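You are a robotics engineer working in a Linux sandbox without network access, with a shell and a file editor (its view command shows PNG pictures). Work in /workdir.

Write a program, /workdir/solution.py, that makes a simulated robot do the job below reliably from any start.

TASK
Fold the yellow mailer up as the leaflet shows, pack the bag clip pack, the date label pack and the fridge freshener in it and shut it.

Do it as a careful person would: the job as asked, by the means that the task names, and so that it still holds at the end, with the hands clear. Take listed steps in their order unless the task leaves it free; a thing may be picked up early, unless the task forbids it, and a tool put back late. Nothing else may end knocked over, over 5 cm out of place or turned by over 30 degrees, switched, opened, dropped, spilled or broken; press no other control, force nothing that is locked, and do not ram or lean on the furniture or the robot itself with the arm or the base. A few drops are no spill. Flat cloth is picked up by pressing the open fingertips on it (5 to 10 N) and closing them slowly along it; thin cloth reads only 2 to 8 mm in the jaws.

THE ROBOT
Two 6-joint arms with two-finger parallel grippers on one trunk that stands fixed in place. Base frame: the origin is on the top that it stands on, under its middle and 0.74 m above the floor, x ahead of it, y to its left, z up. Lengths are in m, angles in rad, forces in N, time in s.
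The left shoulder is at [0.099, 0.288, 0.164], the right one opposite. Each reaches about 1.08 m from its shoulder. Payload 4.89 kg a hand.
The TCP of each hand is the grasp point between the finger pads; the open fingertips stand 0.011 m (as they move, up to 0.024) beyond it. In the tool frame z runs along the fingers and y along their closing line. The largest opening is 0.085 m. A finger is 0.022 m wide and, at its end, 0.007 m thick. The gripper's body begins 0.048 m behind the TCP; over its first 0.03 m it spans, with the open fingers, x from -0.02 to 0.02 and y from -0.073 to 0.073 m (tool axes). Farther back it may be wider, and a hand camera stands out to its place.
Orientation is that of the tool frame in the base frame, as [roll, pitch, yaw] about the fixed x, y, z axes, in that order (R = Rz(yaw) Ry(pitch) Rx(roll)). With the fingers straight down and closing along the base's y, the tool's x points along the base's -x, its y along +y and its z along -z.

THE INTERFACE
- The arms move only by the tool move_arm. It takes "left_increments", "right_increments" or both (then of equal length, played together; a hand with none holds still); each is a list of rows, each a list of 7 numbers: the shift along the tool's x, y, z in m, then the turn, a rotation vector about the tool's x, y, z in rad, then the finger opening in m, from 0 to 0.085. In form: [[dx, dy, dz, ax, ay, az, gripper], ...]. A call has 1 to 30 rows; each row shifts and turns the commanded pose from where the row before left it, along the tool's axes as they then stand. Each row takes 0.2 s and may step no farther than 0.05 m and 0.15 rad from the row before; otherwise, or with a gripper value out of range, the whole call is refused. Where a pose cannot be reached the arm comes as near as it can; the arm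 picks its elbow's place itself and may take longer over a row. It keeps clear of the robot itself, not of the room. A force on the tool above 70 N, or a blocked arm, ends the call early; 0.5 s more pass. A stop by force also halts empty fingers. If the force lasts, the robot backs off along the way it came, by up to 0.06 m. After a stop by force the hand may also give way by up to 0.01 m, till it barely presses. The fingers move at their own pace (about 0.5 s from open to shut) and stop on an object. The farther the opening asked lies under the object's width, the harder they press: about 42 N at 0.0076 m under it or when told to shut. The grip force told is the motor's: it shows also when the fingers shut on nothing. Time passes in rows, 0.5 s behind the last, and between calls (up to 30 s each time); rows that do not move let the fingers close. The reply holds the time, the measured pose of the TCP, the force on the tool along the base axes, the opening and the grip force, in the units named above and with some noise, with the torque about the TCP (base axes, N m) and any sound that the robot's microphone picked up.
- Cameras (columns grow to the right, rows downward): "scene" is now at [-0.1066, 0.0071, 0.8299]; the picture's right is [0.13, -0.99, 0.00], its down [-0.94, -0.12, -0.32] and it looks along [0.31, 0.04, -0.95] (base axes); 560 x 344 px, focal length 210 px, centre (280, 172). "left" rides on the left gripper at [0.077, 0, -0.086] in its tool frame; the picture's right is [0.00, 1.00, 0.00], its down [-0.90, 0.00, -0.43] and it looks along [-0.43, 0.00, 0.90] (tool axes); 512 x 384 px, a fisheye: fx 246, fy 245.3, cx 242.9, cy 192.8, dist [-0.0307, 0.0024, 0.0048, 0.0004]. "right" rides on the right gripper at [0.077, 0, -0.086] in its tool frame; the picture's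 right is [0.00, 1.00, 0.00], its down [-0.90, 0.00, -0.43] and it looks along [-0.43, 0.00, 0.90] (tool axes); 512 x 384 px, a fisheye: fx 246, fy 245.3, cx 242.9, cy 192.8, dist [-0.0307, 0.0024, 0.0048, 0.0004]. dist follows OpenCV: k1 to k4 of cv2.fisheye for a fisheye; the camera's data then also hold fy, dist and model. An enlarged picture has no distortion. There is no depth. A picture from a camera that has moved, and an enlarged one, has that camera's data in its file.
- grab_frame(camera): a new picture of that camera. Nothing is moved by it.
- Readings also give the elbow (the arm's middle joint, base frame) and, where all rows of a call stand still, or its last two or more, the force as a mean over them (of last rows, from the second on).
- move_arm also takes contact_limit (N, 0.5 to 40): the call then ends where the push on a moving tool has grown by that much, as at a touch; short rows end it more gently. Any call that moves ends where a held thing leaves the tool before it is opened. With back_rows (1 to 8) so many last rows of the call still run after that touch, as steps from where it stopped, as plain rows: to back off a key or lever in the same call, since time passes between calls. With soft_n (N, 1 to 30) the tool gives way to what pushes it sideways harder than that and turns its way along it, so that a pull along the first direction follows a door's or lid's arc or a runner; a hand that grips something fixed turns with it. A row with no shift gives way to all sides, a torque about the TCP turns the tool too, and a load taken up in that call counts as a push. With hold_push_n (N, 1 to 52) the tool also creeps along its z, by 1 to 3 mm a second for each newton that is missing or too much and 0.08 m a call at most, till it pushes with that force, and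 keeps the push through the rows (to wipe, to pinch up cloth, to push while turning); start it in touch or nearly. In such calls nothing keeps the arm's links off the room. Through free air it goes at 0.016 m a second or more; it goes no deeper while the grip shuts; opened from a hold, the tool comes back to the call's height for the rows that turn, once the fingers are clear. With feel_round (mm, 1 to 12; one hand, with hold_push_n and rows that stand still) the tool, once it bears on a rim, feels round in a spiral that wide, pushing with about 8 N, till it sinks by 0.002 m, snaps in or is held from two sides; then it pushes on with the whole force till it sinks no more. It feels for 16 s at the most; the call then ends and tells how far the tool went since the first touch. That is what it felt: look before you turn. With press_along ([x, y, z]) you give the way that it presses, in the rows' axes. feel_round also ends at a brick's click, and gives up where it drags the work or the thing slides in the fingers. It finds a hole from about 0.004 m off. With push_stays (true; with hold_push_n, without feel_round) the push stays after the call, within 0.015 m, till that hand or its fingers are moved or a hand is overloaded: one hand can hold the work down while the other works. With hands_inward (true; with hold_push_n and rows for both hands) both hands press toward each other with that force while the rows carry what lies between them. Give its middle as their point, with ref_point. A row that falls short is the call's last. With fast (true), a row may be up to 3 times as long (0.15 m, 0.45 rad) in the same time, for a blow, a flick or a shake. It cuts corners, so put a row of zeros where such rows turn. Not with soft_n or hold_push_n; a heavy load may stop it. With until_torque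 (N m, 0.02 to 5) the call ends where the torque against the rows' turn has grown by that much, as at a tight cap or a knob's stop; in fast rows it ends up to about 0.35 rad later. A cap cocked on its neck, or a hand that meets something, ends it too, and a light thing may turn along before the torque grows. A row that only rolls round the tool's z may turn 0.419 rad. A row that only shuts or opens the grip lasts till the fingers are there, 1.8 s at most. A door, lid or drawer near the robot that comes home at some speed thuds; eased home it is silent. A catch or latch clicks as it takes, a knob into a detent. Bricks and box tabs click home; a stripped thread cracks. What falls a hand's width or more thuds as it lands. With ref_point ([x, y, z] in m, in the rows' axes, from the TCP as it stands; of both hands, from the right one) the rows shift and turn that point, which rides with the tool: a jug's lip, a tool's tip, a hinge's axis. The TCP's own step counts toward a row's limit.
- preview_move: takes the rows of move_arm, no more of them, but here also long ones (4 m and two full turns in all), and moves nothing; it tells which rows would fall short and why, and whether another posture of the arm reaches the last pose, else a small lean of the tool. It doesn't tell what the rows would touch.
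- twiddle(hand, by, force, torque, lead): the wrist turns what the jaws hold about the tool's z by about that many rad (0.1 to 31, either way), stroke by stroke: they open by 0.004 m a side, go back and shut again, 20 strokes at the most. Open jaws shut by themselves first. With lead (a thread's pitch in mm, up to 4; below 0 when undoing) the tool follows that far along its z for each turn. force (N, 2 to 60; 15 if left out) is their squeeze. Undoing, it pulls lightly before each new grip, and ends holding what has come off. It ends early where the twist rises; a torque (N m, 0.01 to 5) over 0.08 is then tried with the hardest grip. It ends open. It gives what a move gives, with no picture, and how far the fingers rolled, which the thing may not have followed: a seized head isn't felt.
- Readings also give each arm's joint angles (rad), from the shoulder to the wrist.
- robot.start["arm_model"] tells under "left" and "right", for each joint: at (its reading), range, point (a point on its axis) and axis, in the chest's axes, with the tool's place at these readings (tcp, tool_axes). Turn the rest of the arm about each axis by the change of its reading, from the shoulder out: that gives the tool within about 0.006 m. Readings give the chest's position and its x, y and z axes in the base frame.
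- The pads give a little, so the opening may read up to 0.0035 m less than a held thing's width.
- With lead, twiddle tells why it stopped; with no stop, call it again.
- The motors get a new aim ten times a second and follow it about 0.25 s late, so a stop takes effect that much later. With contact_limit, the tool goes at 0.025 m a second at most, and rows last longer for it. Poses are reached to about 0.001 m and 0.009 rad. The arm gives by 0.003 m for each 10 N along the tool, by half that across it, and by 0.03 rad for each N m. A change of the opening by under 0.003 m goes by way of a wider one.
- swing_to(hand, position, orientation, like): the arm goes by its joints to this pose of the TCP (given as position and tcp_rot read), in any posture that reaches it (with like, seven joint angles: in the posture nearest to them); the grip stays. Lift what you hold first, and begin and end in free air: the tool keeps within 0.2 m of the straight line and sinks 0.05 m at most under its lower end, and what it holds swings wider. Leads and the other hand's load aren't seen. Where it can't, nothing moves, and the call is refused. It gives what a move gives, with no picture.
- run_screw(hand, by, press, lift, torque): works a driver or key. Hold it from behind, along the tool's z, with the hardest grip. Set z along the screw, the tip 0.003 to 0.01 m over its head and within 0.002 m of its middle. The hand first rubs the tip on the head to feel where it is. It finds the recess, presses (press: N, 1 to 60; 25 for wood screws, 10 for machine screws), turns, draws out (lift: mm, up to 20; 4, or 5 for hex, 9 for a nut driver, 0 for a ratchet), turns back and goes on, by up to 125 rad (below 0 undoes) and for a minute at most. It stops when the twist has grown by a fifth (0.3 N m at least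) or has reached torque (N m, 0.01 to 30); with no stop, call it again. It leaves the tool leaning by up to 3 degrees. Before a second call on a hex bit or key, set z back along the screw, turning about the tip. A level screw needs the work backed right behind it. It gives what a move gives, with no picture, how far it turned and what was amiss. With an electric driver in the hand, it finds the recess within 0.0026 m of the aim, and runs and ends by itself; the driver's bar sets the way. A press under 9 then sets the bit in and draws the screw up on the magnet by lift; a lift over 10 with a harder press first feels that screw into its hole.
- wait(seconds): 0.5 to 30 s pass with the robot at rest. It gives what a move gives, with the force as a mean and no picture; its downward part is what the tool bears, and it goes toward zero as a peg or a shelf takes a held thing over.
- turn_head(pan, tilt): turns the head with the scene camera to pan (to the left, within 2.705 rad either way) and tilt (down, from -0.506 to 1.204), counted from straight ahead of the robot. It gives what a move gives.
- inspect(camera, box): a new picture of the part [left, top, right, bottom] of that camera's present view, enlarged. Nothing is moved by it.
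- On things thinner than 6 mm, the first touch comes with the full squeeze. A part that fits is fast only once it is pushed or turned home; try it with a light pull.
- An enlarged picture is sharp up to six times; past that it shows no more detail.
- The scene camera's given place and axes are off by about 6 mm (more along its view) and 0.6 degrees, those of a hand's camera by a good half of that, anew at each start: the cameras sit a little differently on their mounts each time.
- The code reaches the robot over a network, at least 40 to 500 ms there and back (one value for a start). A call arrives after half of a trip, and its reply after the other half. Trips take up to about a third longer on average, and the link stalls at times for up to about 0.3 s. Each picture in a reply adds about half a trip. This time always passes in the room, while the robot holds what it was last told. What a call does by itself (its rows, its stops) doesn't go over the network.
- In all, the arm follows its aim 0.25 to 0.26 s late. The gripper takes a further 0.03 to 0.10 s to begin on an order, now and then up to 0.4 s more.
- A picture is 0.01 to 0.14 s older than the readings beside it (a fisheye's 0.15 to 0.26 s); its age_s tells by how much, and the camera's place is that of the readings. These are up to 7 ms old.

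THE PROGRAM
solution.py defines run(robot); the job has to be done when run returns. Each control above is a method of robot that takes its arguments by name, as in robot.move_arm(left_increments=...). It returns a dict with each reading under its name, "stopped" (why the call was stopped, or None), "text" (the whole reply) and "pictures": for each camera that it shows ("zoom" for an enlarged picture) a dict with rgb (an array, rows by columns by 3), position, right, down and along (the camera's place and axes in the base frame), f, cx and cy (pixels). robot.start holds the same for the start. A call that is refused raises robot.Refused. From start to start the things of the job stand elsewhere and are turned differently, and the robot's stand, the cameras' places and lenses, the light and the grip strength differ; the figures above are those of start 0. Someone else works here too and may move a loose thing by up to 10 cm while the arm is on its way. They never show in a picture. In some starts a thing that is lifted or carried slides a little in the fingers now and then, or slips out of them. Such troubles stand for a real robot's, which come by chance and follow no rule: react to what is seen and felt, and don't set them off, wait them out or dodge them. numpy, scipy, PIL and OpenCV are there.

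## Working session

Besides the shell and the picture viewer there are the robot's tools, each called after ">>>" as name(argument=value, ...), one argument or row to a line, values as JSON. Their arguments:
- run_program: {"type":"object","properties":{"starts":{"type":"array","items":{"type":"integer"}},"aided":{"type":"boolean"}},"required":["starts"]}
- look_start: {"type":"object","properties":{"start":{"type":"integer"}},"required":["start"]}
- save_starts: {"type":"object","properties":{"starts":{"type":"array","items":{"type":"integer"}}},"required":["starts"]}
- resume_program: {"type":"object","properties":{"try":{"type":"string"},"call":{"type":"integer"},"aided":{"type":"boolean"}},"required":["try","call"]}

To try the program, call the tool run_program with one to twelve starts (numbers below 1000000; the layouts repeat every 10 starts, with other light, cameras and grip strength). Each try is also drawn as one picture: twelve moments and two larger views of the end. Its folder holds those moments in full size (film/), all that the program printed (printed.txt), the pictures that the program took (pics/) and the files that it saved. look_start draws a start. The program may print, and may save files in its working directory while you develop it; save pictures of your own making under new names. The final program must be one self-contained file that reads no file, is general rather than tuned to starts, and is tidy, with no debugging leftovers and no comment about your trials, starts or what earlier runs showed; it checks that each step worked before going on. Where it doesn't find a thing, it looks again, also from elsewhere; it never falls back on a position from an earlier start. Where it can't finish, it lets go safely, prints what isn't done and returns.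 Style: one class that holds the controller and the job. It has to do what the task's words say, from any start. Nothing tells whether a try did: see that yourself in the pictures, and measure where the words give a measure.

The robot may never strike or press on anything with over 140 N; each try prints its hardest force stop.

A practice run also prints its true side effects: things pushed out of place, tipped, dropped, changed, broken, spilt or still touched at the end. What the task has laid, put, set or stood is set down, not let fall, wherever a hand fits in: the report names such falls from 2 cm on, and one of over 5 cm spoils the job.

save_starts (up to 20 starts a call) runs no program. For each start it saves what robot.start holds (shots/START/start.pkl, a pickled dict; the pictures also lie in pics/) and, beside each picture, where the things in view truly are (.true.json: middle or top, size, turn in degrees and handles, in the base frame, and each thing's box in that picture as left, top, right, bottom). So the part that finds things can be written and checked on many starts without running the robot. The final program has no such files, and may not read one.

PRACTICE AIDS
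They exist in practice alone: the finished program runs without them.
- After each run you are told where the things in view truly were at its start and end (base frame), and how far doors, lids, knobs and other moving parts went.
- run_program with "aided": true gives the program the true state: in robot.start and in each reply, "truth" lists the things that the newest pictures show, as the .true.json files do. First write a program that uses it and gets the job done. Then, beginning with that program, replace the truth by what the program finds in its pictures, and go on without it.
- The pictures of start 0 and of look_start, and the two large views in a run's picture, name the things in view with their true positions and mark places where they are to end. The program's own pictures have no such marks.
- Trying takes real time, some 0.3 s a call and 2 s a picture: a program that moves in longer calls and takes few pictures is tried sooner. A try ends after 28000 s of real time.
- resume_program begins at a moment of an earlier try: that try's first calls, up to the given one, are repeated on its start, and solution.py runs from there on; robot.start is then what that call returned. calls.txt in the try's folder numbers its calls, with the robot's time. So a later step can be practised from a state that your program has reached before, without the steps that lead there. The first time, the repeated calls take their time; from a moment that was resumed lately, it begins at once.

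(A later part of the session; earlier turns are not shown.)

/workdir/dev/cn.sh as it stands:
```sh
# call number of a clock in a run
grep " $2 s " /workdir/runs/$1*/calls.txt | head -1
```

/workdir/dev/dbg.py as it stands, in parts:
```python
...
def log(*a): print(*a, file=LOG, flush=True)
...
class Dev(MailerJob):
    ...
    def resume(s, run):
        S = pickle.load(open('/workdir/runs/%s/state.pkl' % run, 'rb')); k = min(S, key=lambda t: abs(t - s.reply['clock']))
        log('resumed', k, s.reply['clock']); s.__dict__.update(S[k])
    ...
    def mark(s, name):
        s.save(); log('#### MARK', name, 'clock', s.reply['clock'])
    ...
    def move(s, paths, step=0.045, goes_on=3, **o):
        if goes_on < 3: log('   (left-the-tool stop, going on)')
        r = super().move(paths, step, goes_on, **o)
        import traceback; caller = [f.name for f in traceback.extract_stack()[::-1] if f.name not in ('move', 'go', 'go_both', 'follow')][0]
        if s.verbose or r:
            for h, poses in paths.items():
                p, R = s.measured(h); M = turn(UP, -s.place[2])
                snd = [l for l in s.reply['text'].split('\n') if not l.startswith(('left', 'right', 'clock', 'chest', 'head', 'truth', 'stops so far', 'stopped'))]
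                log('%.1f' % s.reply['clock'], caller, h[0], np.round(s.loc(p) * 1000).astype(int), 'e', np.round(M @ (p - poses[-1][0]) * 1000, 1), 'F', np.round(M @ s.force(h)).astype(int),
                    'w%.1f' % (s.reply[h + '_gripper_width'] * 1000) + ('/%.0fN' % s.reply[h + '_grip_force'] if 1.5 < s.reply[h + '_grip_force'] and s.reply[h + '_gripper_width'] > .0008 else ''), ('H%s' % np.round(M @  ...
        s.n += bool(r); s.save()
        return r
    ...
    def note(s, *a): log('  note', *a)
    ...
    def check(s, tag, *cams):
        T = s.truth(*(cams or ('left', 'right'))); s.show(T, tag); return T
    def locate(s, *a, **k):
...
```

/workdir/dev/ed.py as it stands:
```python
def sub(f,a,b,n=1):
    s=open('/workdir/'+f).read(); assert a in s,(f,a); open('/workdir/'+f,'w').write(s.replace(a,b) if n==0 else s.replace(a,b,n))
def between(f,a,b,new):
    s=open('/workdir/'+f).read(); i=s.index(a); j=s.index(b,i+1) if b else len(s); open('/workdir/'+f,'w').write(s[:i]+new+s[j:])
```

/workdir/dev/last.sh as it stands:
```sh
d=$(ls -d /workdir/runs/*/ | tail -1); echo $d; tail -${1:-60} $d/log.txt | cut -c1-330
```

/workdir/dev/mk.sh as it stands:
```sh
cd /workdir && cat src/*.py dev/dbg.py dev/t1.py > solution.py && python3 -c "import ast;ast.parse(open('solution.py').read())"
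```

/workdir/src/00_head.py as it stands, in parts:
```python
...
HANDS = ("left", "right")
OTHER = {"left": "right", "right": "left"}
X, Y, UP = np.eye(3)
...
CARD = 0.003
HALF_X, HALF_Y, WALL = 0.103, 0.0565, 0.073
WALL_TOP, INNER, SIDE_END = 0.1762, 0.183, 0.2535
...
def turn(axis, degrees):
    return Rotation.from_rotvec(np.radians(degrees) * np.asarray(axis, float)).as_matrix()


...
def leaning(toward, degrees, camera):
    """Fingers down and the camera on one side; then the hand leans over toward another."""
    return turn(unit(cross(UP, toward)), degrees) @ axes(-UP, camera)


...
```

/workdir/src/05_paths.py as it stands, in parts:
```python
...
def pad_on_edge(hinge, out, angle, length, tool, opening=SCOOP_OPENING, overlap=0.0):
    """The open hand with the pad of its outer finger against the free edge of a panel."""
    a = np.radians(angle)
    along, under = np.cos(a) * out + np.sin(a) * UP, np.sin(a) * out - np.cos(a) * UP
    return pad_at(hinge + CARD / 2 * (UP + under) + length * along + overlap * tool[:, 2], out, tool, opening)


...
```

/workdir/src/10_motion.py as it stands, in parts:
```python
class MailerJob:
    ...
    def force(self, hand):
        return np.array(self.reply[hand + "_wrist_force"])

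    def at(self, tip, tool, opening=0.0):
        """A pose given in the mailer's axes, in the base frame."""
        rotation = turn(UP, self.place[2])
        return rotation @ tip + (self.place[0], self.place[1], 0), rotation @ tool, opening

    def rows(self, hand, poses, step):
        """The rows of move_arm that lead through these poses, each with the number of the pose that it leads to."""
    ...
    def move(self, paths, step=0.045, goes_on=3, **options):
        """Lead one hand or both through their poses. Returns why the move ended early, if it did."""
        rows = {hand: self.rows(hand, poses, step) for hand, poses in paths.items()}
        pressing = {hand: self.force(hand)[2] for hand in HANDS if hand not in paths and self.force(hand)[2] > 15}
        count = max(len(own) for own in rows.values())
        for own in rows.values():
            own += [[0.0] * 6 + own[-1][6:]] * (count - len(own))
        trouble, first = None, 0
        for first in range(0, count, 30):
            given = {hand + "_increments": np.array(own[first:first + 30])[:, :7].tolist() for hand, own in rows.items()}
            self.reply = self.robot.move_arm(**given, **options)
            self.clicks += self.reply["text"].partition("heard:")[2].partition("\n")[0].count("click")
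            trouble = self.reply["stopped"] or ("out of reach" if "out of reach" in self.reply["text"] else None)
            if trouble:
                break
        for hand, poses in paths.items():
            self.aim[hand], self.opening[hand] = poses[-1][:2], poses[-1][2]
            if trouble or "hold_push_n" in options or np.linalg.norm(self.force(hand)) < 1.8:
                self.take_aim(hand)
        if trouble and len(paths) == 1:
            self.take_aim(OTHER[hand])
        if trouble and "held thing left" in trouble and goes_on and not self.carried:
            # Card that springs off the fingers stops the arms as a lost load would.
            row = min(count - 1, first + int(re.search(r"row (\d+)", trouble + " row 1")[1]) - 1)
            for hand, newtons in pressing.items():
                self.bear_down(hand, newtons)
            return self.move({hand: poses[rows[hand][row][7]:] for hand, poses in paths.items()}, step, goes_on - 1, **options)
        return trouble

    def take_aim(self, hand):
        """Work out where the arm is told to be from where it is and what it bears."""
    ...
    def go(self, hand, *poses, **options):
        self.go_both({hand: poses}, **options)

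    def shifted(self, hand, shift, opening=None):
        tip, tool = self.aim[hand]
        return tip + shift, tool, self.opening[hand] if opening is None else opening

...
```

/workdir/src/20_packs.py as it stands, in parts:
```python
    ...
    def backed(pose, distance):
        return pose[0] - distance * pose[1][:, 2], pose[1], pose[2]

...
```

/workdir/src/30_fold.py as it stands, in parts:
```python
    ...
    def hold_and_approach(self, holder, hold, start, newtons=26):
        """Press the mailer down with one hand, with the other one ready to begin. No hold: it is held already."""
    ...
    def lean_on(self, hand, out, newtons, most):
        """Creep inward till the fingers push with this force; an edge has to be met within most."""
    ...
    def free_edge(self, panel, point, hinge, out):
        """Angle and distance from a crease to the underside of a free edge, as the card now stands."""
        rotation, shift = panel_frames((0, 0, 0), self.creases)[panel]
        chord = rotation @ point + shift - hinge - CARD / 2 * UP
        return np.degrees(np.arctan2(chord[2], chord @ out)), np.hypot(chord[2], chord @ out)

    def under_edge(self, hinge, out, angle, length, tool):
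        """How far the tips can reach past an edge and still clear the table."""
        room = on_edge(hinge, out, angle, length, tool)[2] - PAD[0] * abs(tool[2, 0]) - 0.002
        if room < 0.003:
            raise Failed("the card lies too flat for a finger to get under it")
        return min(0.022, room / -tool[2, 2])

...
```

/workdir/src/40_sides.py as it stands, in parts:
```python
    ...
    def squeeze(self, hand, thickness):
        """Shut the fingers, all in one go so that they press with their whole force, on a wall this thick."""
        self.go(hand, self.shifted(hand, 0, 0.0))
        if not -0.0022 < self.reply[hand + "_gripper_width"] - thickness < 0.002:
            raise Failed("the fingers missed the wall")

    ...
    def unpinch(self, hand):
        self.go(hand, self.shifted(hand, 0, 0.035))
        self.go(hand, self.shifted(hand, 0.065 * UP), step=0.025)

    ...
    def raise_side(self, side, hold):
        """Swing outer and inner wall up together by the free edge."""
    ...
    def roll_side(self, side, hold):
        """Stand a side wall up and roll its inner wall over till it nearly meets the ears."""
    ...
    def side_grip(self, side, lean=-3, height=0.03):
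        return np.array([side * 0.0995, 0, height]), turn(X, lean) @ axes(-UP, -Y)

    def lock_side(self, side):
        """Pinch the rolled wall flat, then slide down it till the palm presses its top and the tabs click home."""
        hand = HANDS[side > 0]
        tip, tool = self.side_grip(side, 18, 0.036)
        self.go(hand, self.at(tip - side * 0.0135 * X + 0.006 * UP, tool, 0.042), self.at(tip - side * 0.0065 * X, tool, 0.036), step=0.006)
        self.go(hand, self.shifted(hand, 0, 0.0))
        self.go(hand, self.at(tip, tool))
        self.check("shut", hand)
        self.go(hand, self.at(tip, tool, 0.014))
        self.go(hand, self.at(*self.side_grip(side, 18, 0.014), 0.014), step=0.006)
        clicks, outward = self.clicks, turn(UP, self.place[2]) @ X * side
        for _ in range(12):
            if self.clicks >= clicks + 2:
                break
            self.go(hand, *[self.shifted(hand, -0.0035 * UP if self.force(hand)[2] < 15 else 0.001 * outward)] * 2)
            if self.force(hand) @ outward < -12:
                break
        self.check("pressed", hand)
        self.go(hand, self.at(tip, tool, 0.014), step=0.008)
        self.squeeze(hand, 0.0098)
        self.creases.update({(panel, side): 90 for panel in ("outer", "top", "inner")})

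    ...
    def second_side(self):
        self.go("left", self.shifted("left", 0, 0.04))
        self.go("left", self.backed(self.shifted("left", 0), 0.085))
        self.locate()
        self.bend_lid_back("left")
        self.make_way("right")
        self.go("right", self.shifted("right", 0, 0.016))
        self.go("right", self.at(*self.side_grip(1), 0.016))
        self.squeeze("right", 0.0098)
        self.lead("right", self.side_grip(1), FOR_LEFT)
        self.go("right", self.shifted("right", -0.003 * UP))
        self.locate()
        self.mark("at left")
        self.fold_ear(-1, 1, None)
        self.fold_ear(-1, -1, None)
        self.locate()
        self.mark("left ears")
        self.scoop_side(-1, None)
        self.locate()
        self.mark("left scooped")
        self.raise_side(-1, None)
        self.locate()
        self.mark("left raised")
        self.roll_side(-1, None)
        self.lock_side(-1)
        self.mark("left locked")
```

```bash
cd /workdir && sh dev/last.sh 200 | grep -v " travel \| bear_down \| lean_on \| press \| scoop \| fold_ear " | cut -c1-170
```

```text
/workdir/runs/056_start5/
resumed 404.8 404.8
406.5 lock_side r [92  1 36] e [-0.6  1.   0.3] F [-3  0  2] w36.7/2N H[2 0 2] 
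407.8 lock_side r [96  0 36] e [ 2.9  0.2 -0.2] F [ 7 -2  5] w11.5/25N H[-5  0  5] 
408.9 lock_side r [99  0 36] e [-0.4 -0.1 -0.2] F [-3  1  1] w9.3/25N H[2 1 3] 
  TRUTH shut M[-1. -1.  2.]/-90.0/t0 Rinn=121 Rtop=58 Rout=90 Rfe=90 Rbe=90 Lwin=-20 back=89 front=83
410.8 lock_side r [99  0 36] e [-0.9  0.  -0.1] F [-2  1  0] w14.7 H[ 1 -2  7] 
412.4 lock_side r [99  0 14] e [-0.6  0.   0.1] F [-3  1  2] w14.7 H[ 2 -2  7] 
413.8 lock_side r [99  0 13] e [-0.4 -0.3  2.8] F [-2  1 10] w14.0 H[3 0 1] 
415.1 lock_side r [99  0 12] e [-0.8 -0.3  5.1] F [-2 -3 16] w14.0 H[ 1 -2  4] 
416.4 lock_side r [99  0 12] e [-1.6 -0.2  5.2] F [-4 -2 15] w14.6 H[2 0 2] 
417.7 lock_side r [99  0 12] e [-1.7 -0.3  8.4] F [-3 -2 20] w14.0 H[ 2 -2  5] 
418.9 lock_side r [99  0 12] e [-2.5 -0.2  8.4] F [-8 -4 20] w14.4 H[ 2 -1  4] 
420.3 lock_side r [99  0 12] e [-3.3 -0.1  8.4] F [-7 -4 21] w14.4 H[ 3 -2  4] 
421.5 lock_side r [100   0  12] e [-4.   0.1  8.4] F [-9 -4 21] w14.8 H[ 3 -2  3] 
422.8 lock_side r [100   0  12] e [-4.2  0.3  8.4] F [-13  -1  20] w14.8 H[ 4 -2  3] 
  TRUTH pressed M[-0. -1.  2.]/-90.0/t0 Rout=90 Rinn=108 Rfe=90 Rbe=90 Rtop=70 Lwin=-21 back=89 front=83
425.3 lock_side r [99  1 37] e [-0.5  1.5  0.5] F [-2  0  0] w14.5 H[ 1 -1  3] 
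426.6 squeeze r [99  1 36] e [-0.5  1.5  0.1] F [ 0 -1  0] w8.9/25N H[-2  0  7] 
#### MARK locked clock 426.6
427.9 second_side l [-91  56  29] e [-0.4 -0.4  0.3] F [ 0 -1  0] w40.0  
429.2 second_side l [-162   56   79] e [-0.5  0.1  1.8] F [0 0 0] w40.0  
  TRUTH locate M[-1.  0.  2.]/-91.0/t0 Rinn=120 Rtop=60 Rout=90 Rfe=90 Rbe=90 Lwin=-8
441.8 bend_lid_back l [-50 111 124] e [-0.4 -0.8 -1.7] F [ 1 -3  2] w0.1 H[0 2 0] 
  TRUTH lid back M[-0.  2.  2.]/-92.0/t1 Rinn=119 Rtop=60 Rout=90 Rfe=90 Rbe=90 lid=-46 Lwin=-8 front=83 back=89
444.1 bend_lid_back l [-52  37 151] e [-2.  -0.8 -2.3] F [0 0 0] w0.1  
449.2 second_side r [99  3 36] e [-0.6 -0.3  0.3] F [ 0 -1  1] w17.0  
450.7 second_side r [100  -1  29] e [ 0.6 -1.4 -1.1] F [ 0 -1  1] w16.3  
452.0 squeeze r [100  -1  29] e [ 0.2 -0.1 -0.2] F [ 1 -1  0] w9.4/25N  
458.3 lead r [100   1  29] e [ 0.9  0.5 -1.4] F [-2  0  7] w9.4/25N  
459.4 second_side r [101   1  29] e [1.7 0.7 1.7] F [-4 -1 11] w9.4/24N  
  TRUTH locate M[ 1. -0.  3.]/-90.0/t1 Rinn=119 Rout=90 Rtop=60 Rbe=90 Rfe=90 back=82 front=83 lid=-22
#### MARK at left clock 459.4
  TRUTH ear M[ 1. -0.  2.]/-89.0/t0 Rinn=118 Rout=90 Rtop=62 Lbe=146 Rbe=90 Rfe=90 Lfe=-19 back=82 front=83
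  TRUTH ear M[1. 1. 2.]/-90.0/t0 Rinn=118 Rout=90 Lfe=142 Rtop=62 Rfe=90 Lbe=81 front=82 back=82
  TRUTH locate M[1. 1. 2.]/-90.0/t0 Rinn=118 Rout=90 Rtop=62 Rbe=90 Rfe=90 Lfe=76 back=82 front=82
#### MARK left ears clock 490.2
  TRUTH scooped M[ 2. -0.  2.]/-90.0/t0 Rinn=118 Rout=90 Rtop=62 Rbe=90 Rfe=90 Linn=41 Ltop=12 Lbe=72 Lfe=75
  TRUTH locate M[-0. -1.  2.]/-90.0/t0 Rinn=118 Rout=90 Rtop=62 Rbe=90 Rfe=90 Linn=16 back=82 front=82
#### MARK left scooped clock 515.7
520.4 raise_side l [-227    1    2] e [-0.8  0.7 -1.6] F [0 0 1] w59.8 H[0 2 6] 
529.9 raise_side l [-159    1   87] e [ 0.1  0.4 -1.3] F [-1  0  1] w60.6 H[2 1 7] 
  TRUTH rising M[0. 1. 2.]/-90.0/t0 Rinn=118 Rout=90 Rtop=62 Rbe=90 Rfe=90 Linn=40 Ltop=13 Lout=24 Lbe=72 Lfe=75 Lwin=-8
533.5 raise_side l [-55  -1 119] e [ 0.7 -1.4  2.3] F [0 0 2] w60.1 H[-1  2  4] 
  TRUTH up M[0. 0. 2.]/-90.0/t0 Rinn=118 Rout=90 Rtop=62 Rbe=90 Rfe=90 Linn=38 Ltop=10 lid=-22 Lfe=87 back=82 Lout=80
536.0 raise_side l [-124   -1  159] e [ 1.5 -1.6  1.5] F [0 1 0] w60.1 H[0 1 6] 
  TRUTH locate M[0. 0. 2.]/-90.0/t0 Rinn=118 Rout=90 Rtop=62 Rbe=90 Rfe=90 Linn=20 back=82 Lwin=-8 front=82
#### MARK left raised clock 536.0
546.4 roll_side l [-110   -1  100] e [-1.7 -2.8  0.9] F [0 1 1] w65.2 H[0 1 3] 
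550.1 roll_side l [-79   1  51] e [ 1.8 -0.7  0.5] F [0 0 0] w49.5 H[1 1 4] 
  TRUTH rolled M[0. 0. 2.]/-90.0/t0 Rinn=118 Rout=90 Linn=104 Ltop=16 Rtop=62 Rbe=90 Rfe=90 Lout=90 Lfe=90 Lbe=90 front=82
552.3 lock_side l [-93   1  36] e [ 0.2  0.8 -0.2] F [3 0 2] w36.9 H[-1 -1  4] 
553.6 lock_side l [-97   1  35] e [-4.1  0.8 -1.2] F [-13   0   4] w11.6/24N H[ 8 -3  8] 
554.8 lock_side l [-100    1   35] e [-0.6  1.1 -1.3] F [0 0 1] w9.1/24N H[2 0 4] 
  TRUTH shut M[0. 0. 2.]/-90.0/t0 Rinn=118 Rout=90 Linn=121 Ltop=58 Lout=90 Rtop=62 Lfe=90 Rbe=90 Rfe=90 Lbe=90 front=82
557.0 lock_side l [-99   1  37] e [0.4 1.  0.6] F [2 0 0] w14.3 H[-2 -3 10] 
558.7 lock_side l [-99   0  16] e [0.5 0.3 1.6] F [2 0 1] w14.3 H[-4 -1  6] 
560.0 lock_side l [-98   0  14] e [1.1 0.3 3.4] F [ 3 -2  4] w14.3 H[-2  0  6] 
561.3 lock_side l [-99   0  13] e [0.8 0.2 6.1] F [ 1 -2 11] w14.3 H[-2  1  2] 
562.6 lock_side l [-98   0  12] e [1.3 0.1 8.8] F [-2 -2 18] w14.9/2N H[-2  0  5] 
563.9 lock_side l [-98   0  12] e [2.3 0.1 8.8] F [-1 -2 17] w14.9 H[-2 -1  5] 
565.2 lock_side l [-98   0  12] e [3.2 0.1 8.5] F [ 4  1 16] w14.9 H[-1  0  4] 
566.5 lock_side l [-98   0  12] e [4.  0.1 8.4] F [ 8 -1 16] w14.3 H[-2 -1  5] 
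567.8 lock_side l [-99   0  12] e [ 4.5 -0.   8.2] F [12  1 19] w14.3 H[-4  0  5] 
569.0 lock_side l [-100    0   12] e [4.6 0.2 8.4] F [14  0 15] w14.7 H[-7 -2  6] 
  TRUTH pressed M[-2.  0.  2.]/-90.0/t0 Rinn=118 Lout=90 Linn=105 Rout=90 Rtop=62 Lfe=89 Rbe=90 Rfe=90 Ltop=70 Lbe=89 front=82
571.5 lock_side l [-100   -1   37] e [-0.1 -0.7  0.6] F [1 0 0] w14.2 H[-2  1  4] 
572.8 squeeze l [-100    0   36] e [-0.6  0.3 -0.8] F [-2 -1  0] w9.2/24N H[ 0 -1  4] 
#### MARK left locked clock 572.8
```

```bash
cd /workdir && cat > dev/t1.py <<'E'


def main(j):
    j.resume('055_start5')
    side=1; hand='right'; self=j
    tip, tool = self.side_grip(side, 18, 0.036)
    self.go(hand, self.at(tip - side * 0.0135 * X + 0.006 * UP, tool, 0.042), self.at(tip - side * 0.0065 * X, tool, 0.036), step=0.006)
    self.go(hand, self.shifted(hand, 0, 0.0))
    self.go(hand, self.at(tip, tool))
    self.check("shut", hand)
    self.go(hand, self.at(tip, tool, 0.014))
    self.go(hand, self.at(*self.side_grip(side, 18, 0.016), 0.014), step=0.006)
    self.go(hand, self.shifted(hand, 0, 0.0088))
    self.check("light", hand)
    for i in range(5):
        self.go(hand, *[self.shifted(hand, -0.0035 * UP)] * 2)
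        self.check("down", hand)
        if self.clicks>1: break
    self.go(hand, self.shifted(hand, 0, 0.015))
    self.go(hand, self.at(tip, tool, 0.015), step=0.008)
    self.check("up", hand)
E
sh dev/mk.sh
```

```text
(no output)
```

>>> resume_program(
  try="055_start5",
  call=187,
  aided=true,
)

```text
start 5: the program ran to its end; ended at 429 s after 21 calls; force stops 0; side effects: kit box back is still touched; kit box left dust is still touched; kit box left back ear is still touched; picture: runs/057_start5/film.png
truly, at the start (base frame, m): yellow mailer middle [0.193, -0.019, 0.002], turned -72.0 degrees; bag clip pack middle [0.088, 0.272, 0.009], turned -177.0 degrees; yellow mailer inside top [0.197, -0.018, 0.003], turned -72.0 degrees; date label pack middle [0.251, 0.233, 0.008], turned -133.0 degrees; fridge freshener middle [0.109, -0.266, 0.009], turned -61.0 degrees; yellow mailer right lid wing middle [0.405, -0.077, 0.002], turned to 0.0 degrees (shut 90.0, open 0.0); yellow mailer tuck flap middle [0.453, 0.063, 0.002], turned to -0.0 degrees (shut 90.0, open 0.0); yellow mailer lid middle [0.369, 0.037, 0.002], turned to -0.0 degrees (shut 90.0, open 0.0); yellow mailer right back ear middle [0.318, -0.111, 0.002], turned to 0.0 degrees (shut 90.0, open 0.0); yellow mailer back wall middle [0.282, 0.009, 0.002], turned to -0.0 degrees (shut 90.0, open 0.0); yellow mailer left lid wing middle [0.333, 0.15, 0.002], turned to 0.0 degrees (shut 90.0, open 0.0); yellow mailer right wall top middle [0.248, -0.19, 0.002], turned to 0.0 degrees (shut 90.0, open 0.0); yellow mailer right outer wall middle [0.236, -0.152, 0.002], turned to -0.0 degrees (shut 90.0, open 0.0); yellow mailer right inner wall middle [0.26,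 -0.228, 0.002], turned to 0.0 degrees (shut 90.0, open 0.0); mailer leaflet middle [0.427, -0.448, 0.133], turned -101.0 degrees; yellow mailer left back ear middle [0.243, 0.128, 0.002], turned to 0.0 degrees (shut 90.0, open 0.0)
truly, at the end (base frame, m): yellow mailer middle [0.272, 0.147, 0.002], turned -91.0 degrees; bag clip pack middle [-0.035, 0.237, 0.009], turned -176.0 degrees; yellow mailer inside top [0.276, 0.147, 0.003], turned -91.0 degrees; date label pack middle [-0.015, -0.114, 0.008], turned -135.0 degrees; fridge freshener middle [0.109, -0.266, 0.009], turned -61.0 degrees; yellow mailer right inner wall middle [0.27, 0.05, 0.04], turned to 99.8 degrees (shut 90.0, open 0.0); yellow mailer right outer wall middle [0.27, 0.043, 0.038], turned to 89.7 degrees (shut 90.0, open 0.0); yellow mailer left back ear middle [0.329, 0.271, 0.037], turned to 0.8 degrees (shut 90.0, open 0.0); yellow mailer right wall top middle [0.27, 0.047, 0.075], turned to 79.6 degrees (shut 90.0, open 0.0); yellow mailer right front ear middle [0.235, 0.047, 0.039], turned to 89.5 degrees (shut 90.0, open 0.0); yellow mailer right back ear middle [0.302, 0.046, 0.037], turned to 89.5 degrees (shut 90.0, open 0.0); yellow mailer left outer wall middle [0.273, 0.287, 0.002], turned to 0.2 degrees (shut 90.0, open 0.0); yellow mailer left lid wing middle [0.335, 0.264, 0.13], turned to -20.9 degrees (shut 90.0, open 0.0); yellow mailer right lid wing middle [0.323, 0.027, 0.129], turned to 0.2 degrees (shut 90.0, open 0.0); yellow mailer left wall top middle [0.273, 0.327, 0.002], turned to 0.0 degrees (shut 90.0, open 0.0); yellow mailer back wall middle [0.328, 0.146, 0.038], turned to 89.3 degrees (shut 90.0, open 0.0)
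truly, parts that move: yellow mailer right lid wing turns from 90 (shut) to 0 (open) degrees: 0 at the start, 0 to 0.2 on the way, 0.2 at the end; yellow mailer tuck flap turns from 90 (shut) to 0 (open) degrees: -0 at the start, -0 to -0 on the way, -0 at the end; yellow mailer lid turns from 90 (shut) to 0 (open) degrees: -0 at the start, -0 to -0 on the way, -0 at the end; yellow mailer right back ear turns from 90 (shut) to 0 (open) degrees: 0 at the start, 0 to 90.1 on the way, 89.5 at the end; yellow mailer back wall turns from 90 (shut) to 0 (open) degrees: -0 at the start, -0 to 89.4 on the way, 89.3 at the end; yellow mailer left lid wing turns from 90 (shut) to 0 (open) degrees: 0 at the start, -20.9 to 0 on the way, -20.9 at the end; yellow mailer right wall top turns from 90 (shut) to 0 (open) degrees: 0 at the start, 0 to 80.8 on the way, 79.6 at the end; yellow mailer right outer wall turns from 90 (shut) to 0 (open) degrees: -0 at the start, -0 to 90.5 on the way, 89.7 at the end
```

```bash
cd /workdir && sh dev/last.sh 200 | grep -v " travel \| bear_down \| lean_on \| press \| scoop \| fold_ear " | cut -c1-170
```

```text
/workdir/runs/057_start5/
resumed 404.8 404.8
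406.5 main r [92  1 36] e [-0.6  1.   0.3] F [-3  0  2] w36.7/2N H[2 0 2] 
407.8 main r [96  0 36] e [ 3.   0.1 -0.3] F [ 6 -1  3] w11.8/24N H[-6  1  1] 
408.9 main r [99  0 36] e [-0.5 -0.2 -0.5] F [-3  0  0] w8.9/25N H[ 1 -1  4] 
  TRUTH shut M[-1. -1.  2.]/-90.0/t0 Rinn=122 Rtop=58 Rout=90 Rfe=90 Rbe=90 Lwin=-20 back=89
410.8 main r [99  0 35] e [-1.  -0.1 -0.6] F [-2  1  0] w14.5/2N H[ 3 -1  4] 
412.4 main r [99  0 15] e [-0.3  0.1 -0.8] F [-3  1  1] w14.4 H[ 4 -1  1] 
413.8 main r [99  0 15] e [-0.4  0.1 -1.3] F [-4  0  1] w10.5/3N H[ 3 -1  5] 
  TRUTH light M[-0. -1.  2.]/-90.0/t0 Rout=90 Rinn=121 Rfe=90 Rbe=90 Rtop=58 Lwin=-21 back=89
   (left-the-tool stop, going on)
416.6 main r [99  0 14] e [-0.1 -0.4  1.4] F [ 1 -1  3] w9.3/10N  
416.6 main r [99  0 14] e [-0.1 -0.4  1.4] F [ 1 -1  3] w9.3/10N  
  TRUTH down M[-1. -1.  2.]/-90.0/t0 Rout=90 Rinn=120 Rfe=90 Rbe=90 Rtop=60 Lwin=-21 back=89
418.6 main r [99  0 14] e [-0.2 -0.3  4.7] F [ 0  0 10] w9.3/10N  
  TRUTH down M[-1. -1.  2.]/-90.0/t0 Rout=90 Rinn=119 Rfe=90 Rbe=90 Rtop=60 Lwin=-21 back=89
420.4 main r [99 -1 13] e [-0.1 -0.5  7.8] F [-1 -3 16] w9.3/10N  
  TRUTH down M[-1. -1.  2.]/-90.0/t0 Rout=90 Rinn=119 Rfe=90 Rbe=90 Rtop=61 Lwin=-21 back=89
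   (left-the-tool stop, going on)
424.1 main r [98  0 11] e [-1.1 -0.4  8.7] F [ 4 -5 21] w9.9/2N H[-3  1  0] 
424.1 main r [98  0 11] e [-1.1 -0.4  8.7] F [ 4 -5 21] w9.9/2N H[-3  1  0] 
  TRUTH down M[-1. -1.  2.]/-90.0/t0 Rout=90 Rinn=99 Rfe=90 Rbe=90 Rtop=81 Lwin=-21 back=89 front=83
426.9 main r [99 -1 12] e [-0.3 -0.8  9.5] F [ 1 -1  1] w15.2  
428.6 main r [99  0 28] e [-0.   0.2 -8.1] F [0 0 0] w15.2  
  TRUTH up M[-1. -1.  2.]/-91.0/t0 Rinn=100 Rout=90 Rtop=80 Rfe=90 Rbe=90 Lwin=-21 back=89
```

```bash
cd /workdir && python3 - <<'E'
import sys; sys.path.insert(0,'dev')
from ed import *
between('src/40_sides.py','''        self.go(hand, self.at(*self.side_grip(side, 18, 0.014), 0.014), step=0.006)''','''        self.creases.update({(panel, side): 90''','''        self.go(hand, self.at(*self.side_grip(side, 18, 0.016), 0.014), step=0.006)
        self.go(hand, self.shifted(hand, 0, 0.0088))
        clicks = self.clicks
        for _ in range(9):
            if self.clicks >= clicks + 2 or self.force(hand)[2] > 42:
                break
            self.go(hand, *[self.shifted(hand, -0.0035 * UP)] * 2)
        self.check("pressed", hand)
        self.note("clicks", self.clicks - clicks)
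        self.go(hand, self.shifted(hand, 0.003 * UP), self.shifted(hand, 0.006 * UP, 0.016))
        self.go(hand, self.at(tip, tool, 0.016), self.at(*self.side_grip(side), 0.016), step=0.008)
        self.squeeze(hand, 0.0098)
''')
sub('src/40_sides.py','''        self.go("right", self.shifted("right", 0, 0.016))
        self.go("right", self.at(*self.side_grip(1), 0.016))
        self.squeeze("right", 0.0098)
''','')
sub('src/10_motion.py','''            return self.move({hand: poses[rows[hand][row][7]:] for hand, poses in paths.items()}, step, goes_on - 1, **options)
''','''            return self.move({hand: poses[rows[hand][row][7]:] for hand, poses in paths.items()}, step, goes_on - 1, **options)
        if not trouble and not options and goes_on and max(np.linalg.norm(self.aim[hand][0] - poses[-1][0]) for hand, poses in paths.items()) > 0.004:
            return self.move({hand: poses[-1:] for hand, poses in paths.items()}, step, 0)
''')
sub('dev/dbg.py',"if goes_on < 3: log('   (left-the-tool stop, going on)')","if goes_on < 3: log('   (going on)')")
E
cat > dev/t1.py <<'E'


def main(j):
    j.resume('055_start5')
    j.lock_side(1)
    j.mark("locked")
    j.second_side()
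    j.unpinch("right"); j.unpinch("left")
    j.locate(); j.mark("free")
E
sh dev/mk.sh
```

```text
(no output)
```

>>> resume_program(
  try="055_start5",
  call=187,
  aided=true,
)

```text
start 5: the program ran to its end; ended at 568 s after 91 calls; force stops 0; side effects: kit box right side is still touched; kit box right inner is still touched; picture: runs/058_start5/film.png
truly, at the start (base frame, m): yellow mailer middle [0.193, -0.019, 0.002], turned -72.0 degrees; bag clip pack middle [0.088, 0.272, 0.009], turned -177.0 degrees; yellow mailer inside top [0.197, -0.018, 0.003], turned -72.0 degrees; date label pack middle [0.251, 0.233, 0.008], turned -133.0 degrees; fridge freshener middle [0.109, -0.266, 0.009], turned -61.0 degrees; yellow mailer right lid wing middle [0.405, -0.077, 0.002], turned to 0.0 degrees (shut 90.0, open 0.0); yellow mailer tuck flap middle [0.453, 0.063, 0.002], turned to -0.0 degrees (shut 90.0, open 0.0); yellow mailer lid middle [0.369, 0.037, 0.002], turned to -0.0 degrees (shut 90.0, open 0.0); yellow mailer right back ear middle [0.318, -0.111, 0.002], turned to 0.0 degrees (shut 90.0, open 0.0); yellow mailer back wall middle [0.282, 0.009, 0.002], turned to -0.0 degrees (shut 90.0, open 0.0); yellow mailer left lid wing middle [0.333, 0.15, 0.002], turned to 0.0 degrees (shut 90.0, open 0.0); yellow mailer right wall top middle [0.248, -0.19, 0.002], turned to 0.0 degrees (shut 90.0, open 0.0); yellow mailer right outer wall middle [0.236, -0.152, 0.002], turned to -0.0 degrees (shut 90.0, open 0.0); yellow mailer right inner wall middle [0.26, -0.228, 0.002], turned to 0.0 degrees (shut 90.0, open 0.0); mailer leaflet middle [0.427, -0.448, 0.133], turned -101.0 degrees; yellow mailer left back ear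 middle [0.243, 0.128, 0.002], turned to 0.0 degrees (shut 90.0, open 0.0)
truly, at the end (base frame, m): yellow mailer middle [0.275, -0.145, 0.002], turned -90.0 degrees; bag clip pack middle [-0.035, 0.237, 0.009], turned -176.0 degrees; yellow mailer inside top [0.279, -0.145, 0.003], turned -90.0 degrees; date label pack middle [-0.015, -0.114, 0.008], turned -135.0 degrees; fridge freshener middle [0.109, -0.266, 0.009], turned -61.0 degrees; yellow mailer right inner wall middle [0.276, -0.242, 0.04], turned to 101.4 degrees (shut 90.0, open 0.0); yellow mailer right outer wall middle [0.276, -0.248, 0.038], turned to 89.7 degrees (shut 90.0, open 0.0); yellow mailer right wall top middle [0.276, -0.245, 0.075], turned to 78.9 degrees (shut 90.0, open 0.0); yellow mailer right front ear middle [0.242, -0.245, 0.038], turned to 89.5 degrees (shut 90.0, open 0.0); yellow mailer right back ear middle [0.312, -0.245, 0.04], turned to 89.5 degrees (shut 90.0, open 0.0); yellow mailer left back ear middle [0.313, -0.033, 0.039], turned to 62.2 degrees (shut 90.0, open 0.0); yellow mailer left front ear middle [0.238, -0.032, 0.038], turned to 59.8 degrees (shut 90.0, open 0.0); yellow mailer left outer wall middle [0.275, -0.005, 0.004], turned to 3.4 degrees (shut 90.0, open 0.0); yellow mailer left wall top middle [0.275, 0.035, 0.006], turned to 2.9 degrees (shut 90.0, open 0.0); yellow mailer left lid wing middle [0.364, -0.026, 0.123], turned to -9.1 degrees (shut 90.0, open 0.0); yellow mailer right lid wing middle [0.361, -0.264, 0.125], turned to -0.3 degrees (shut 90.0, open 0.0)
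truly, parts that move: yellow mailer right lid wing turns from 90 (shut) to 0 (open) degrees: 0 at the start, -0.3 to 0.2 on the way, -0.3 at the end; yellow mailer tuck flap turns from 90 (shut) to 0 (open) degrees: -0 at the start, -0 to 0.9 on the way, 0.9 at the end; yellow mailer lid turns from 90 (shut) to 0 (open) degrees: -0 at the start, -34.6 to 2.5 on the way, -14.5 at the end; yellow mailer right back ear turns from 90 (shut) to 0 (open) degrees: 0 at the start, 0 to 90.1 on the way, 89.5 at the end; yellow mailer back wall turns from 90 (shut) to 0 (open) degrees: -0 at the start, -0 to 89.4 on the way, 82.9 at the end; yellow mailer left lid wing turns from 90 (shut) to 0 (open) degrees: 0 at the start, -21 to 0 on the way, -9.1 at the end; yellow mailer right wall top turns from 90 (shut) to 0 (open) degrees: 0 at the start, 0 to 80.1 on the way, 78.9 at the end; yellow mailer right outer wall turns from 90 (shut) to 0 (open) degrees: -0 at the start, -0 to 90.5 on the way, 89.7 at the end
FAIL Failed('the fingers missed the wall')
```

```bash
cd /workdir && sh dev/last.sh 200 | grep -v " travel \| bear_down \| lean_on \| press \| scoop \| fold_ear " | cut -c1-170
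```

```text
/workdir/runs/058_start5/
resumed 404.8 404.8
406.5 lock_side r [92  1 37] e [-0.8  0.9  0.6] F [-3  1  2] w36.3/2N H[0 0 6] 
407.8 lock_side r [96  0 36] e [2.8 0.1 0. ] F [ 7 -2  5] w11.6/25N H[-5  2  1] 
408.9 lock_side r [99  0 36] e [-0.2 -0.2 -0.5] F [-4  1  0] w8.9/25N H[ 2 -2  7] 
  TRUTH shut M[-1. -1.  2.]/-90.0/t0 Rinn=121 Rtop=58 Rout=90 Rfe=90 Rbe=90 Lwin=-20 back=89
410.8 lock_side r [99  0 36] e [-0.6 -0.1 -0.4] F [-2  1  0] w14.2 H[ 3 -2  7] 
412.4 lock_side r [99  0 16] e [-0.3 -0.2 -0.4] F [-2  0  1] w14.2 H[ 0 -2  4] 
413.8 lock_side r [99  0 15] e [-0.4 -0.2 -1.2] F [-2  0  0] w10.6/2N H[3 0 2] 
415.1 lock_side r [99  0 14] e [-0.4 -0.2  1.1] F [ 0 -1  6] w10.0/2N H[ 1 -1  5] 
416.4 lock_side r [99  0 12] e [-0.4 -0.2  3.3] F [ 1 -5 13] w10.0/2N H[1 0 4] 
417.7 lock_side r [99  0 11] e [-0.4 -0.4  5.7] F [-2 -3 15] w10.0/2N H[ 0 -2  3] 
   (going on)
420.2 lock_side r [99  0 11] e [-0.9 -0.2  8.8] F [ 1 -5 22] w10.0/2N  
420.2 lock_side r [99  0 11] e [-0.9 -0.2  8.8] F [ 1 -5 22] w10.0/2N  
  TRUTH pressed M[-1. -1.  2.]/-90.0/t0 Rout=90 Rinn=100 Rfe=90 Rbe=90 Rtop=80 Lwin=-21 back=89 front=83
  note clicks 2
422.6 lock_side r [98  0 11] e [-1.5  0.1  3.2] F [0 0 9] w15.9  
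424.9 lock_side r [99  0 32] e [-0.8  0.2  1.6] F [-1 -1 -1] w15.9  
426.2 squeeze r [99  0 31] e [ 0.2 -0.4 -0.4] F [ 3 -1  0] w9.3/25N H[-3  2  1] 
#### MARK locked clock 426.2
427.5 second_side l [-91  56  30] e [ 0.5 -0.5  0. ] F [0 0 0] w39.8  
428.8 second_side l [-162   55   80] e [-1.1 -1.1  1.6] F [ 0 -1  0] w39.8  
  TRUTH locate M[-2.  1.  2.]/-90.0/t0 Rinn=101 Rout=90 Rtop=80 Rbe=90 Rfe=90 Lwin=-9 back=88
441.0 bend_lid_back l [-49 111 125] e [ 1.3 -0.8 -0.1] F [ 1 -2  3] w0.0 H[-1  2  0] 
  TRUTH lid back M[0. 2. 2.]/-91.0/t1 Rinn=101 Rout=90 Rtop=80 Rfe=90 Rbe=90 lid=-35 Lwin=-9 front=83 back=82
443.4 bend_lid_back l [-51  37 153] e [-1.2 -0.8 -0.3] F [0 0 0] w0.0  
453.4 lead r [100   0  31] e [ 0.1 -0.   0.9] F [-1  1  4] w9.3/25N  
454.4 second_side r [100   0  31] e [ 0.2 -0.1  3.9] F [-2 -3 15] w9.3/25N  
  TRUTH locate M[0. 1. 2.]/-90.0/t0 Rinn=101 Rout=90 Rtop=80 Rbe=90 Rfe=90 back=83 front=83 lid=-15
#### MARK at left clock 454.4
  TRUTH ear M[-0. -1.  2.]/-89.0/t0 Rinn=101 Rout=90 Rtop=80 Lbe=147 Rbe=90 Rfe=90 back=83 Lfe=-19 front=83
  TRUTH ear M[0. 0. 2.]/-90.0/t0 Rinn=101 Rout=90 Rtop=80 Lfe=143 Rfe=90 Lbe=79 front=83 back=83
  TRUTH locate M[0. 0. 2.]/-90.0/t0 Rinn=101 Rout=90 Rtop=80 Rbe=90 Rfe=90 Lfe=76 back=83 front=83
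#### MARK left ears clock 484.9
  TRUTH scooped M[ 2. -0.  2.]/-90.0/t0 Rinn=101 Rout=90 Rtop=79 Rbe=90 Rfe=90 Linn=38 Ltop=12 Lbe=62 Lfe=76
  TRUTH locate M[ 1. -0.  2.]/-90.0/t0 Rinn=101 Rout=90 Rtop=79 Rbe=90 Rfe=90 Linn=14 back=83 front=83
#### MARK left scooped clock 508.6
513.3 raise_side l [-227   -1    4] e [ 0.3 -0.9  0.2] F [-1  0  0] w60.1 H[ 3 -2 16] 
520.0 raise_side l [-162   -2   89] e [ 0.8 -0.6 -1.6] F [-2  0 -1] w60.5 H[ 2 -1 12] 
  TRUTH rising M[-1.  0.  3.]/-90.0/t1 Rinn=101 Rout=90 Rtop=79 Rbe=90 Rfe=90 Linn=42 Ltop=16 Lbe=62 Lfe=76 Lout=19 Lwin=-9
523.7 raise_side l [-58   1 119] e [ 0.2  1.9 -0.5] F [ 1  0 -1] w60.5 H[ 1 -3 13] 
  TRUTH up M[-1.  0.  2.]/-90.0/t0 Rinn=101 Rout=90 Rtop=79 Rbe=90 Rfe=90 lid=-14 Lwin=-9 back=83 front=83 Lfe=76
   (going on)
527.2 raise_side l [-128    2  159] e [-0.4  1.1 -0.3] F [0 0 1] w60.5 H[ 0 -1 12] 
527.2 raise_side l [-128    2  159] e [-0.4  1.1 -0.3] F [0 0 1] w60.5 H[ 0 -1 12] 
  TRUTH locate M[-1.  0.  2.]/-90.0/t0 Rinn=101 Rout=90 Rtop=79 Rbe=90 Rfe=90 Lwin=-9 back=83 front=83 Lbe=62 lid=-14
#### MARK left raised clock 527.2
537.6 roll_side l [-111    1   99] e [-2.2 -0.5  0.2] F [1 0 0] w65.2 H[1 0 7] 
541.3 roll_side l [-81   2  49] e [ 0.3 -0.4 -1. ] F [0 1 0] w49.0 H[0 0 3] 
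  TRUTH rolled M[-0. -1.  2.]/-90.0/t0 Rinn=101 Rout=90 Rtop=79 Rbe=90 Rfe=90 Lfe=76 Lbe=62 Lout=3 front=83 Lwin=-9 back=83
543.6 lock_side l [-94   0  37] e [-0.9  0.5  0.6] F [ 1 -1  0] w36.5 H[ 1 -1  6] 
545.1 lock_side l [-94   1  37] e [-0.   0.1  0.1] F [-1  0  0] w0.2 H[0 1 3] 
546.2 lock_side l [-99  -1  36] e [ 1.  -0.6  0.1] F [0 0 0] w0.2 H[-1 -1  3] 
  TRUTH shut M[0. 0. 2.]/-90.0/t0 Rinn=101 Rout=90 Rtop=79 Rbe=90 Rfe=90 Lfe=65 Lbe=62 Lout=3 Ltop=3 front=83
548.3 lock_side l [-100    1   35] e [-0.4  0.8 -1.2] F [0 0 0] w14.1 H[ 0 -2  8] 
550.0 lock_side l [-100    1   20] e [-0.1  0.7  3.6] F [-2  4  8] w14.4 H[ 0 -1  6] 
551.3 lock_side l [-99   0  20] e [0.3 0.5 3.5] F [-3  4  8] w9.8 H[ 2 -2  7] 
552.6 lock_side l [-99   2  18] e [0.  1.8 5.1] F [-3  6 12] w9.8/2N H[ 1 -1  2] 
553.9 lock_side l [-99   3  15] e [0.3 2.8 6.2] F [-3  6 12] w9.8/2N H[ 1 -1  6] 
555.2 lock_side l [-99   3  14] e [0.8 2.7 8. ] F [-3  6 17] w9.8 H[ 1 -1  6] 
556.5 lock_side l [-98   4  12] e [ 1.1  3.6 10.1] F [-4 10 21] w9.8 H[ 2 -6  9] 
557.9 lock_side l [-98   4  10] e [ 1.3  4.  11.7] F [-4 11 25] w10.1/3N H[ 2 -3  8] 
559.2 lock_side l [-98   4   8] e [ 1.5  4.4 12.5] F [-4 12 30] w10.5/3N H[ 1 -2  6] 
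560.5 lock_side l [-98   4   7] e [ 1.8  4.1 15.1] F [-5 11 37] w11.1/4N H[ 1 -3  6] 
561.8 lock_side l [-98   4   6] e [ 1.8  4.  18.4] F [-4 12 43] w11.1/4N H[ 2 -3  7] 
  TRUTH pressed M[-0. -5.  2.]/-87.0/t0 Rinn=101 Rout=90 Rtop=79 Rfe=90 Lbe=62 Rbe=90 Lfe=64 Lout=3 Ltop=3 back=83
  note clicks 0
563.6 lock_side l [-98   3   6] e [ 1.6  2.9 12.1] F [-3  9 27] w16.4/2N H[ 2 -2  5] 
566.3 lock_side l [-99  -1  30] e [ 0.1 -1.1  0.4] F [0 0 0] w15.4 H[ 0 -1  2] 
567.5 squeeze l [-99  -1  31] e [0.  0.2 0.1] F [-1  0  0] w0.0 H[1 1 3] 
FAIL Failed('the fingers missed the wall') [('main', 1300), ('second_side', 1192), ('lock_side', 1140), ('squeeze', 1026)]
```

```bash
cd /workdir && python3 - <<'E'
import sys; sys.path.insert(0,'dev')
from ed import *
between('src/40_sides.py','    def raise_side(','    def roll_side(','''    def raise_side(self, side, hold):
        """Stand the inner wall up, pinch it, and lift the outer wall by it."""
        hand, out, hinge = HANDS[side > 0], side * X, np.array([side * 0.18, 0, 0])
        start, length = self.free_edge(("inner", side), SIDE_END * out, hinge, out)
        tool, outward = leaning(out, 10, -Y), turn(UP, self.place[2]) @ out
        overlap = min(0.016, self.under_edge(hinge, out, start, length, tool))
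        first = self.at(*pad_on_edge(hinge, out, start, length, tool, 0.06, overlap))
        self.hold_and_approach(OTHER[hand], hold, self.backed((first[0] + 0.008 * outward, *first[1:]), 0.04))
        self.go(hand, *[self.backed((first[0] + 0.008 * outward, *first[1:]), back) for back in (0.008, 0)])
        self.lean_on(hand, outward, 5, 0.025)
        off = self.aim[hand][0] - first[0]
        poses = [self.at(*pad_on_edge(hinge, out, angle, length, tool, 0.06, np.interp(angle, (45, 80), (overlap, 0.03))))
                 for angle in start + (80 - start) * np.linspace(0, 1, 20)[1:] ** 1.3]

        def pinched(angle, lean, opening=0.0):
            a, tool = np.radians(angle), leaning(out, lean, -Y)
            crease = HALF_X * out + (WALL_TOP - HALF_X + 0.003) * (np.cos(a) * out + np.sin(a) * UP) + CARD / 2 * UP
            return self.at(crease - 0.043 * tool[:, 2], tool, opening)

        self.go(hand, *[(tip + off, *rest) for tip, *rest in poses], pinched(0, 10, 0.04), pinched(0, 10, 0.03))
        self.check("standing", hand)
        self.squeeze(hand, CARD)
        self.go(hand, *[pinched(angle, np.interp(angle, (0, 75), (10, -12))) for angle in range(5, 76, 5)], step=0.012)
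        self.check("up", hand)
        self.go(hand, pinched(60, 0), pinched(45, 10))
        self.go(hand, self.shifted(hand, 0, 0.06))
        self.go(hand, self.backed(self.shifted(hand, 0.015 * outward), 0.05))
        self.creases.update({("outer", side): 36, ("top", side): 8, ("inner", side): 24})

''')
E
cat > dev/t1.py <<'E'


def main(j):
    j.resume('058_start5')
    j.raise_side(-1, None)
    j.locate()
    j.mark("left raised")
    j.roll_side(-1, None)
    j.lock_side(-1)
    j.mark("left locked")
    j.unpinch("right"); j.unpinch("left")
    j.locate(); j.mark("free")
E
sh dev/mk.sh; sh dev/cn.sh 058 508.6
```

```text
240 508.6 s move_arm
```

>>> resume_program(
  try="058_start5",
  call=240,
  aided=true,
)

```text
start 5: the program ran to its end; ended at 585 s after 33 calls; force stops 0; side effects: kit box right side is still touched; kit box right inner is still touched; kit box left inner is still touched; picture: runs/059_start5/film.png
truly, at the start (base frame, m): yellow mailer middle [0.193, -0.019, 0.002], turned -72.0 degrees; bag clip pack middle [0.088, 0.272, 0.009], turned -177.0 degrees; yellow mailer inside top [0.197, -0.018, 0.003], turned -72.0 degrees; date label pack middle [0.251, 0.233, 0.008], turned -133.0 degrees; fridge freshener middle [0.109, -0.266, 0.009], turned -61.0 degrees; yellow mailer right lid wing middle [0.405, -0.077, 0.002], turned to 0.0 degrees (shut 90.0, open 0.0); yellow mailer tuck flap middle [0.453, 0.063, 0.002], turned to -0.0 degrees (shut 90.0, open 0.0); yellow mailer lid middle [0.369, 0.037, 0.002], turned to -0.0 degrees (shut 90.0, open 0.0); yellow mailer right back ear middle [0.318, -0.111, 0.002], turned to 0.0 degrees (shut 90.0, open 0.0); yellow mailer back wall middle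 [0.282, 0.009, 0.002], turned to -0.0 degrees (shut 90.0, open 0.0); yellow mailer left lid wing middle [0.333, 0.15, 0.002], turned to 0.0 degrees (shut 90.0, open 0.0); yellow mailer right wall top middle [0.248, -0.19, 0.002], turned to 0.0 degrees (shut 90.0, open 0.0); yellow mailer right outer wall middle [0.236, -0.152, 0.002], turned to -0.0 degrees (shut 90.0, open 0.0); yellow mailer right inner wall middle [0.26, -0.228, 0.002], turned to 0.0 degrees (shut 90.0, open 0.0); mailer leaflet middle [0.427, -0.448, 0.133], turned -101.0 degrees; yellow mailer left back ear middle [0.243, 0.128, 0.002], turned to 0.0 degrees (shut 90.0, open 0.0)
truly, at the end (base frame, m): yellow mailer middle [0.277, -0.146, 0.002], turned -91.0 degrees; bag clip pack middle [-0.035, 0.237, 0.009], turned -176.0 degrees; yellow mailer inside top [0.281, -0.146, 0.003], turned -91.0 degrees; date label pack middle [-0.015, -0.114, 0.008], turned -135.0 degrees; fridge freshener middle [0.109, -0.266, 0.009], turned -61.0 degrees; yellow mailer right inner wall middle [0.276, -0.243, 0.042], turned to 118.1 degrees (shut 90.0, open 0.0); yellow mailer right outer wall middle [0.276, -0.249, 0.038], turned to 90.3 degrees (shut 90.0, open 0.0); yellow mailer left inner wall middle [0.278, -0.027, 0.067], turned to 13.4 degrees (shut 90.0, open 0.0); yellow mailer right wall top middle [0.276, -0.246, 0.076], turned to 61.6 degrees (shut 90.0, open 0.0); yellow mailer left front ear middle [0.242, -0.051, 0.039], turned to 101.4 degrees (shut 90.0, open 0.0); yellow mailer right front ear middle [0.24, -0.245, 0.039], turned to 89.9 degrees (shut 90.0, open 0.0); yellow mailer right back ear middle [0.312, -0.246, 0.04], turned to 89.9 degrees (shut 90.0, open 0.0); yellow mailer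 left outer wall middle [0.279, -0.015, 0.026], turned to 41.4 degrees (shut 90.0, open 0.0); yellow mailer left back ear middle [0.315, -0.052, 0.04], turned to 102.2 degrees (shut 90.0, open 0.0); yellow mailer left wall top middle [0.279, 0.009, 0.052], turned to 104.2 degrees (shut 90.0, open 0.0); yellow mailer right lid wing middle [0.363, -0.266, 0.124], turned to -0.3 degrees (shut 90.0, open 0.0)
truly, parts that move: yellow mailer right lid wing turns from 90 (shut) to 0 (open) degrees: 0 at the start, -0.3 to 0.2 on the way, -0.3 at the end; yellow mailer tuck flap turns from 90 (shut) to 0 (open) degrees: -0 at the start, -0 to 0.9 on the way, 0.9 at the end; yellow mailer lid turns from 90 (shut) to 0 (open) degrees: -0 at the start, -34.6 to 2.5 on the way, -14.3 at the end; yellow mailer right back ear turns from 90 (shut) to 0 (open) degrees: 0 at the start, 0 to 90.2 on the way, 89.9 at the end; yellow mailer back wall turns from 90 (shut) to 0 (open) degrees: -0 at the start, -0 to 89.4 on the way, 81.5 at the end; yellow mailer left lid wing turns from 90 (shut) to 0 (open) degrees: 0 at the start, -21 to 0 on the way, -9.1 at the end; yellow mailer right wall top turns from 90 (shut) to 0 (open) degrees: 0 at the start, 0 to 80.1 on the way, 61.6 at the end; yellow mailer right outer wall turns from 90 (shut) to 0 (open) degrees: -0 at the start, -0 to 90.5 on the way, 90.3 at the end
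FAIL Failed('the fingers missed the wall')
```

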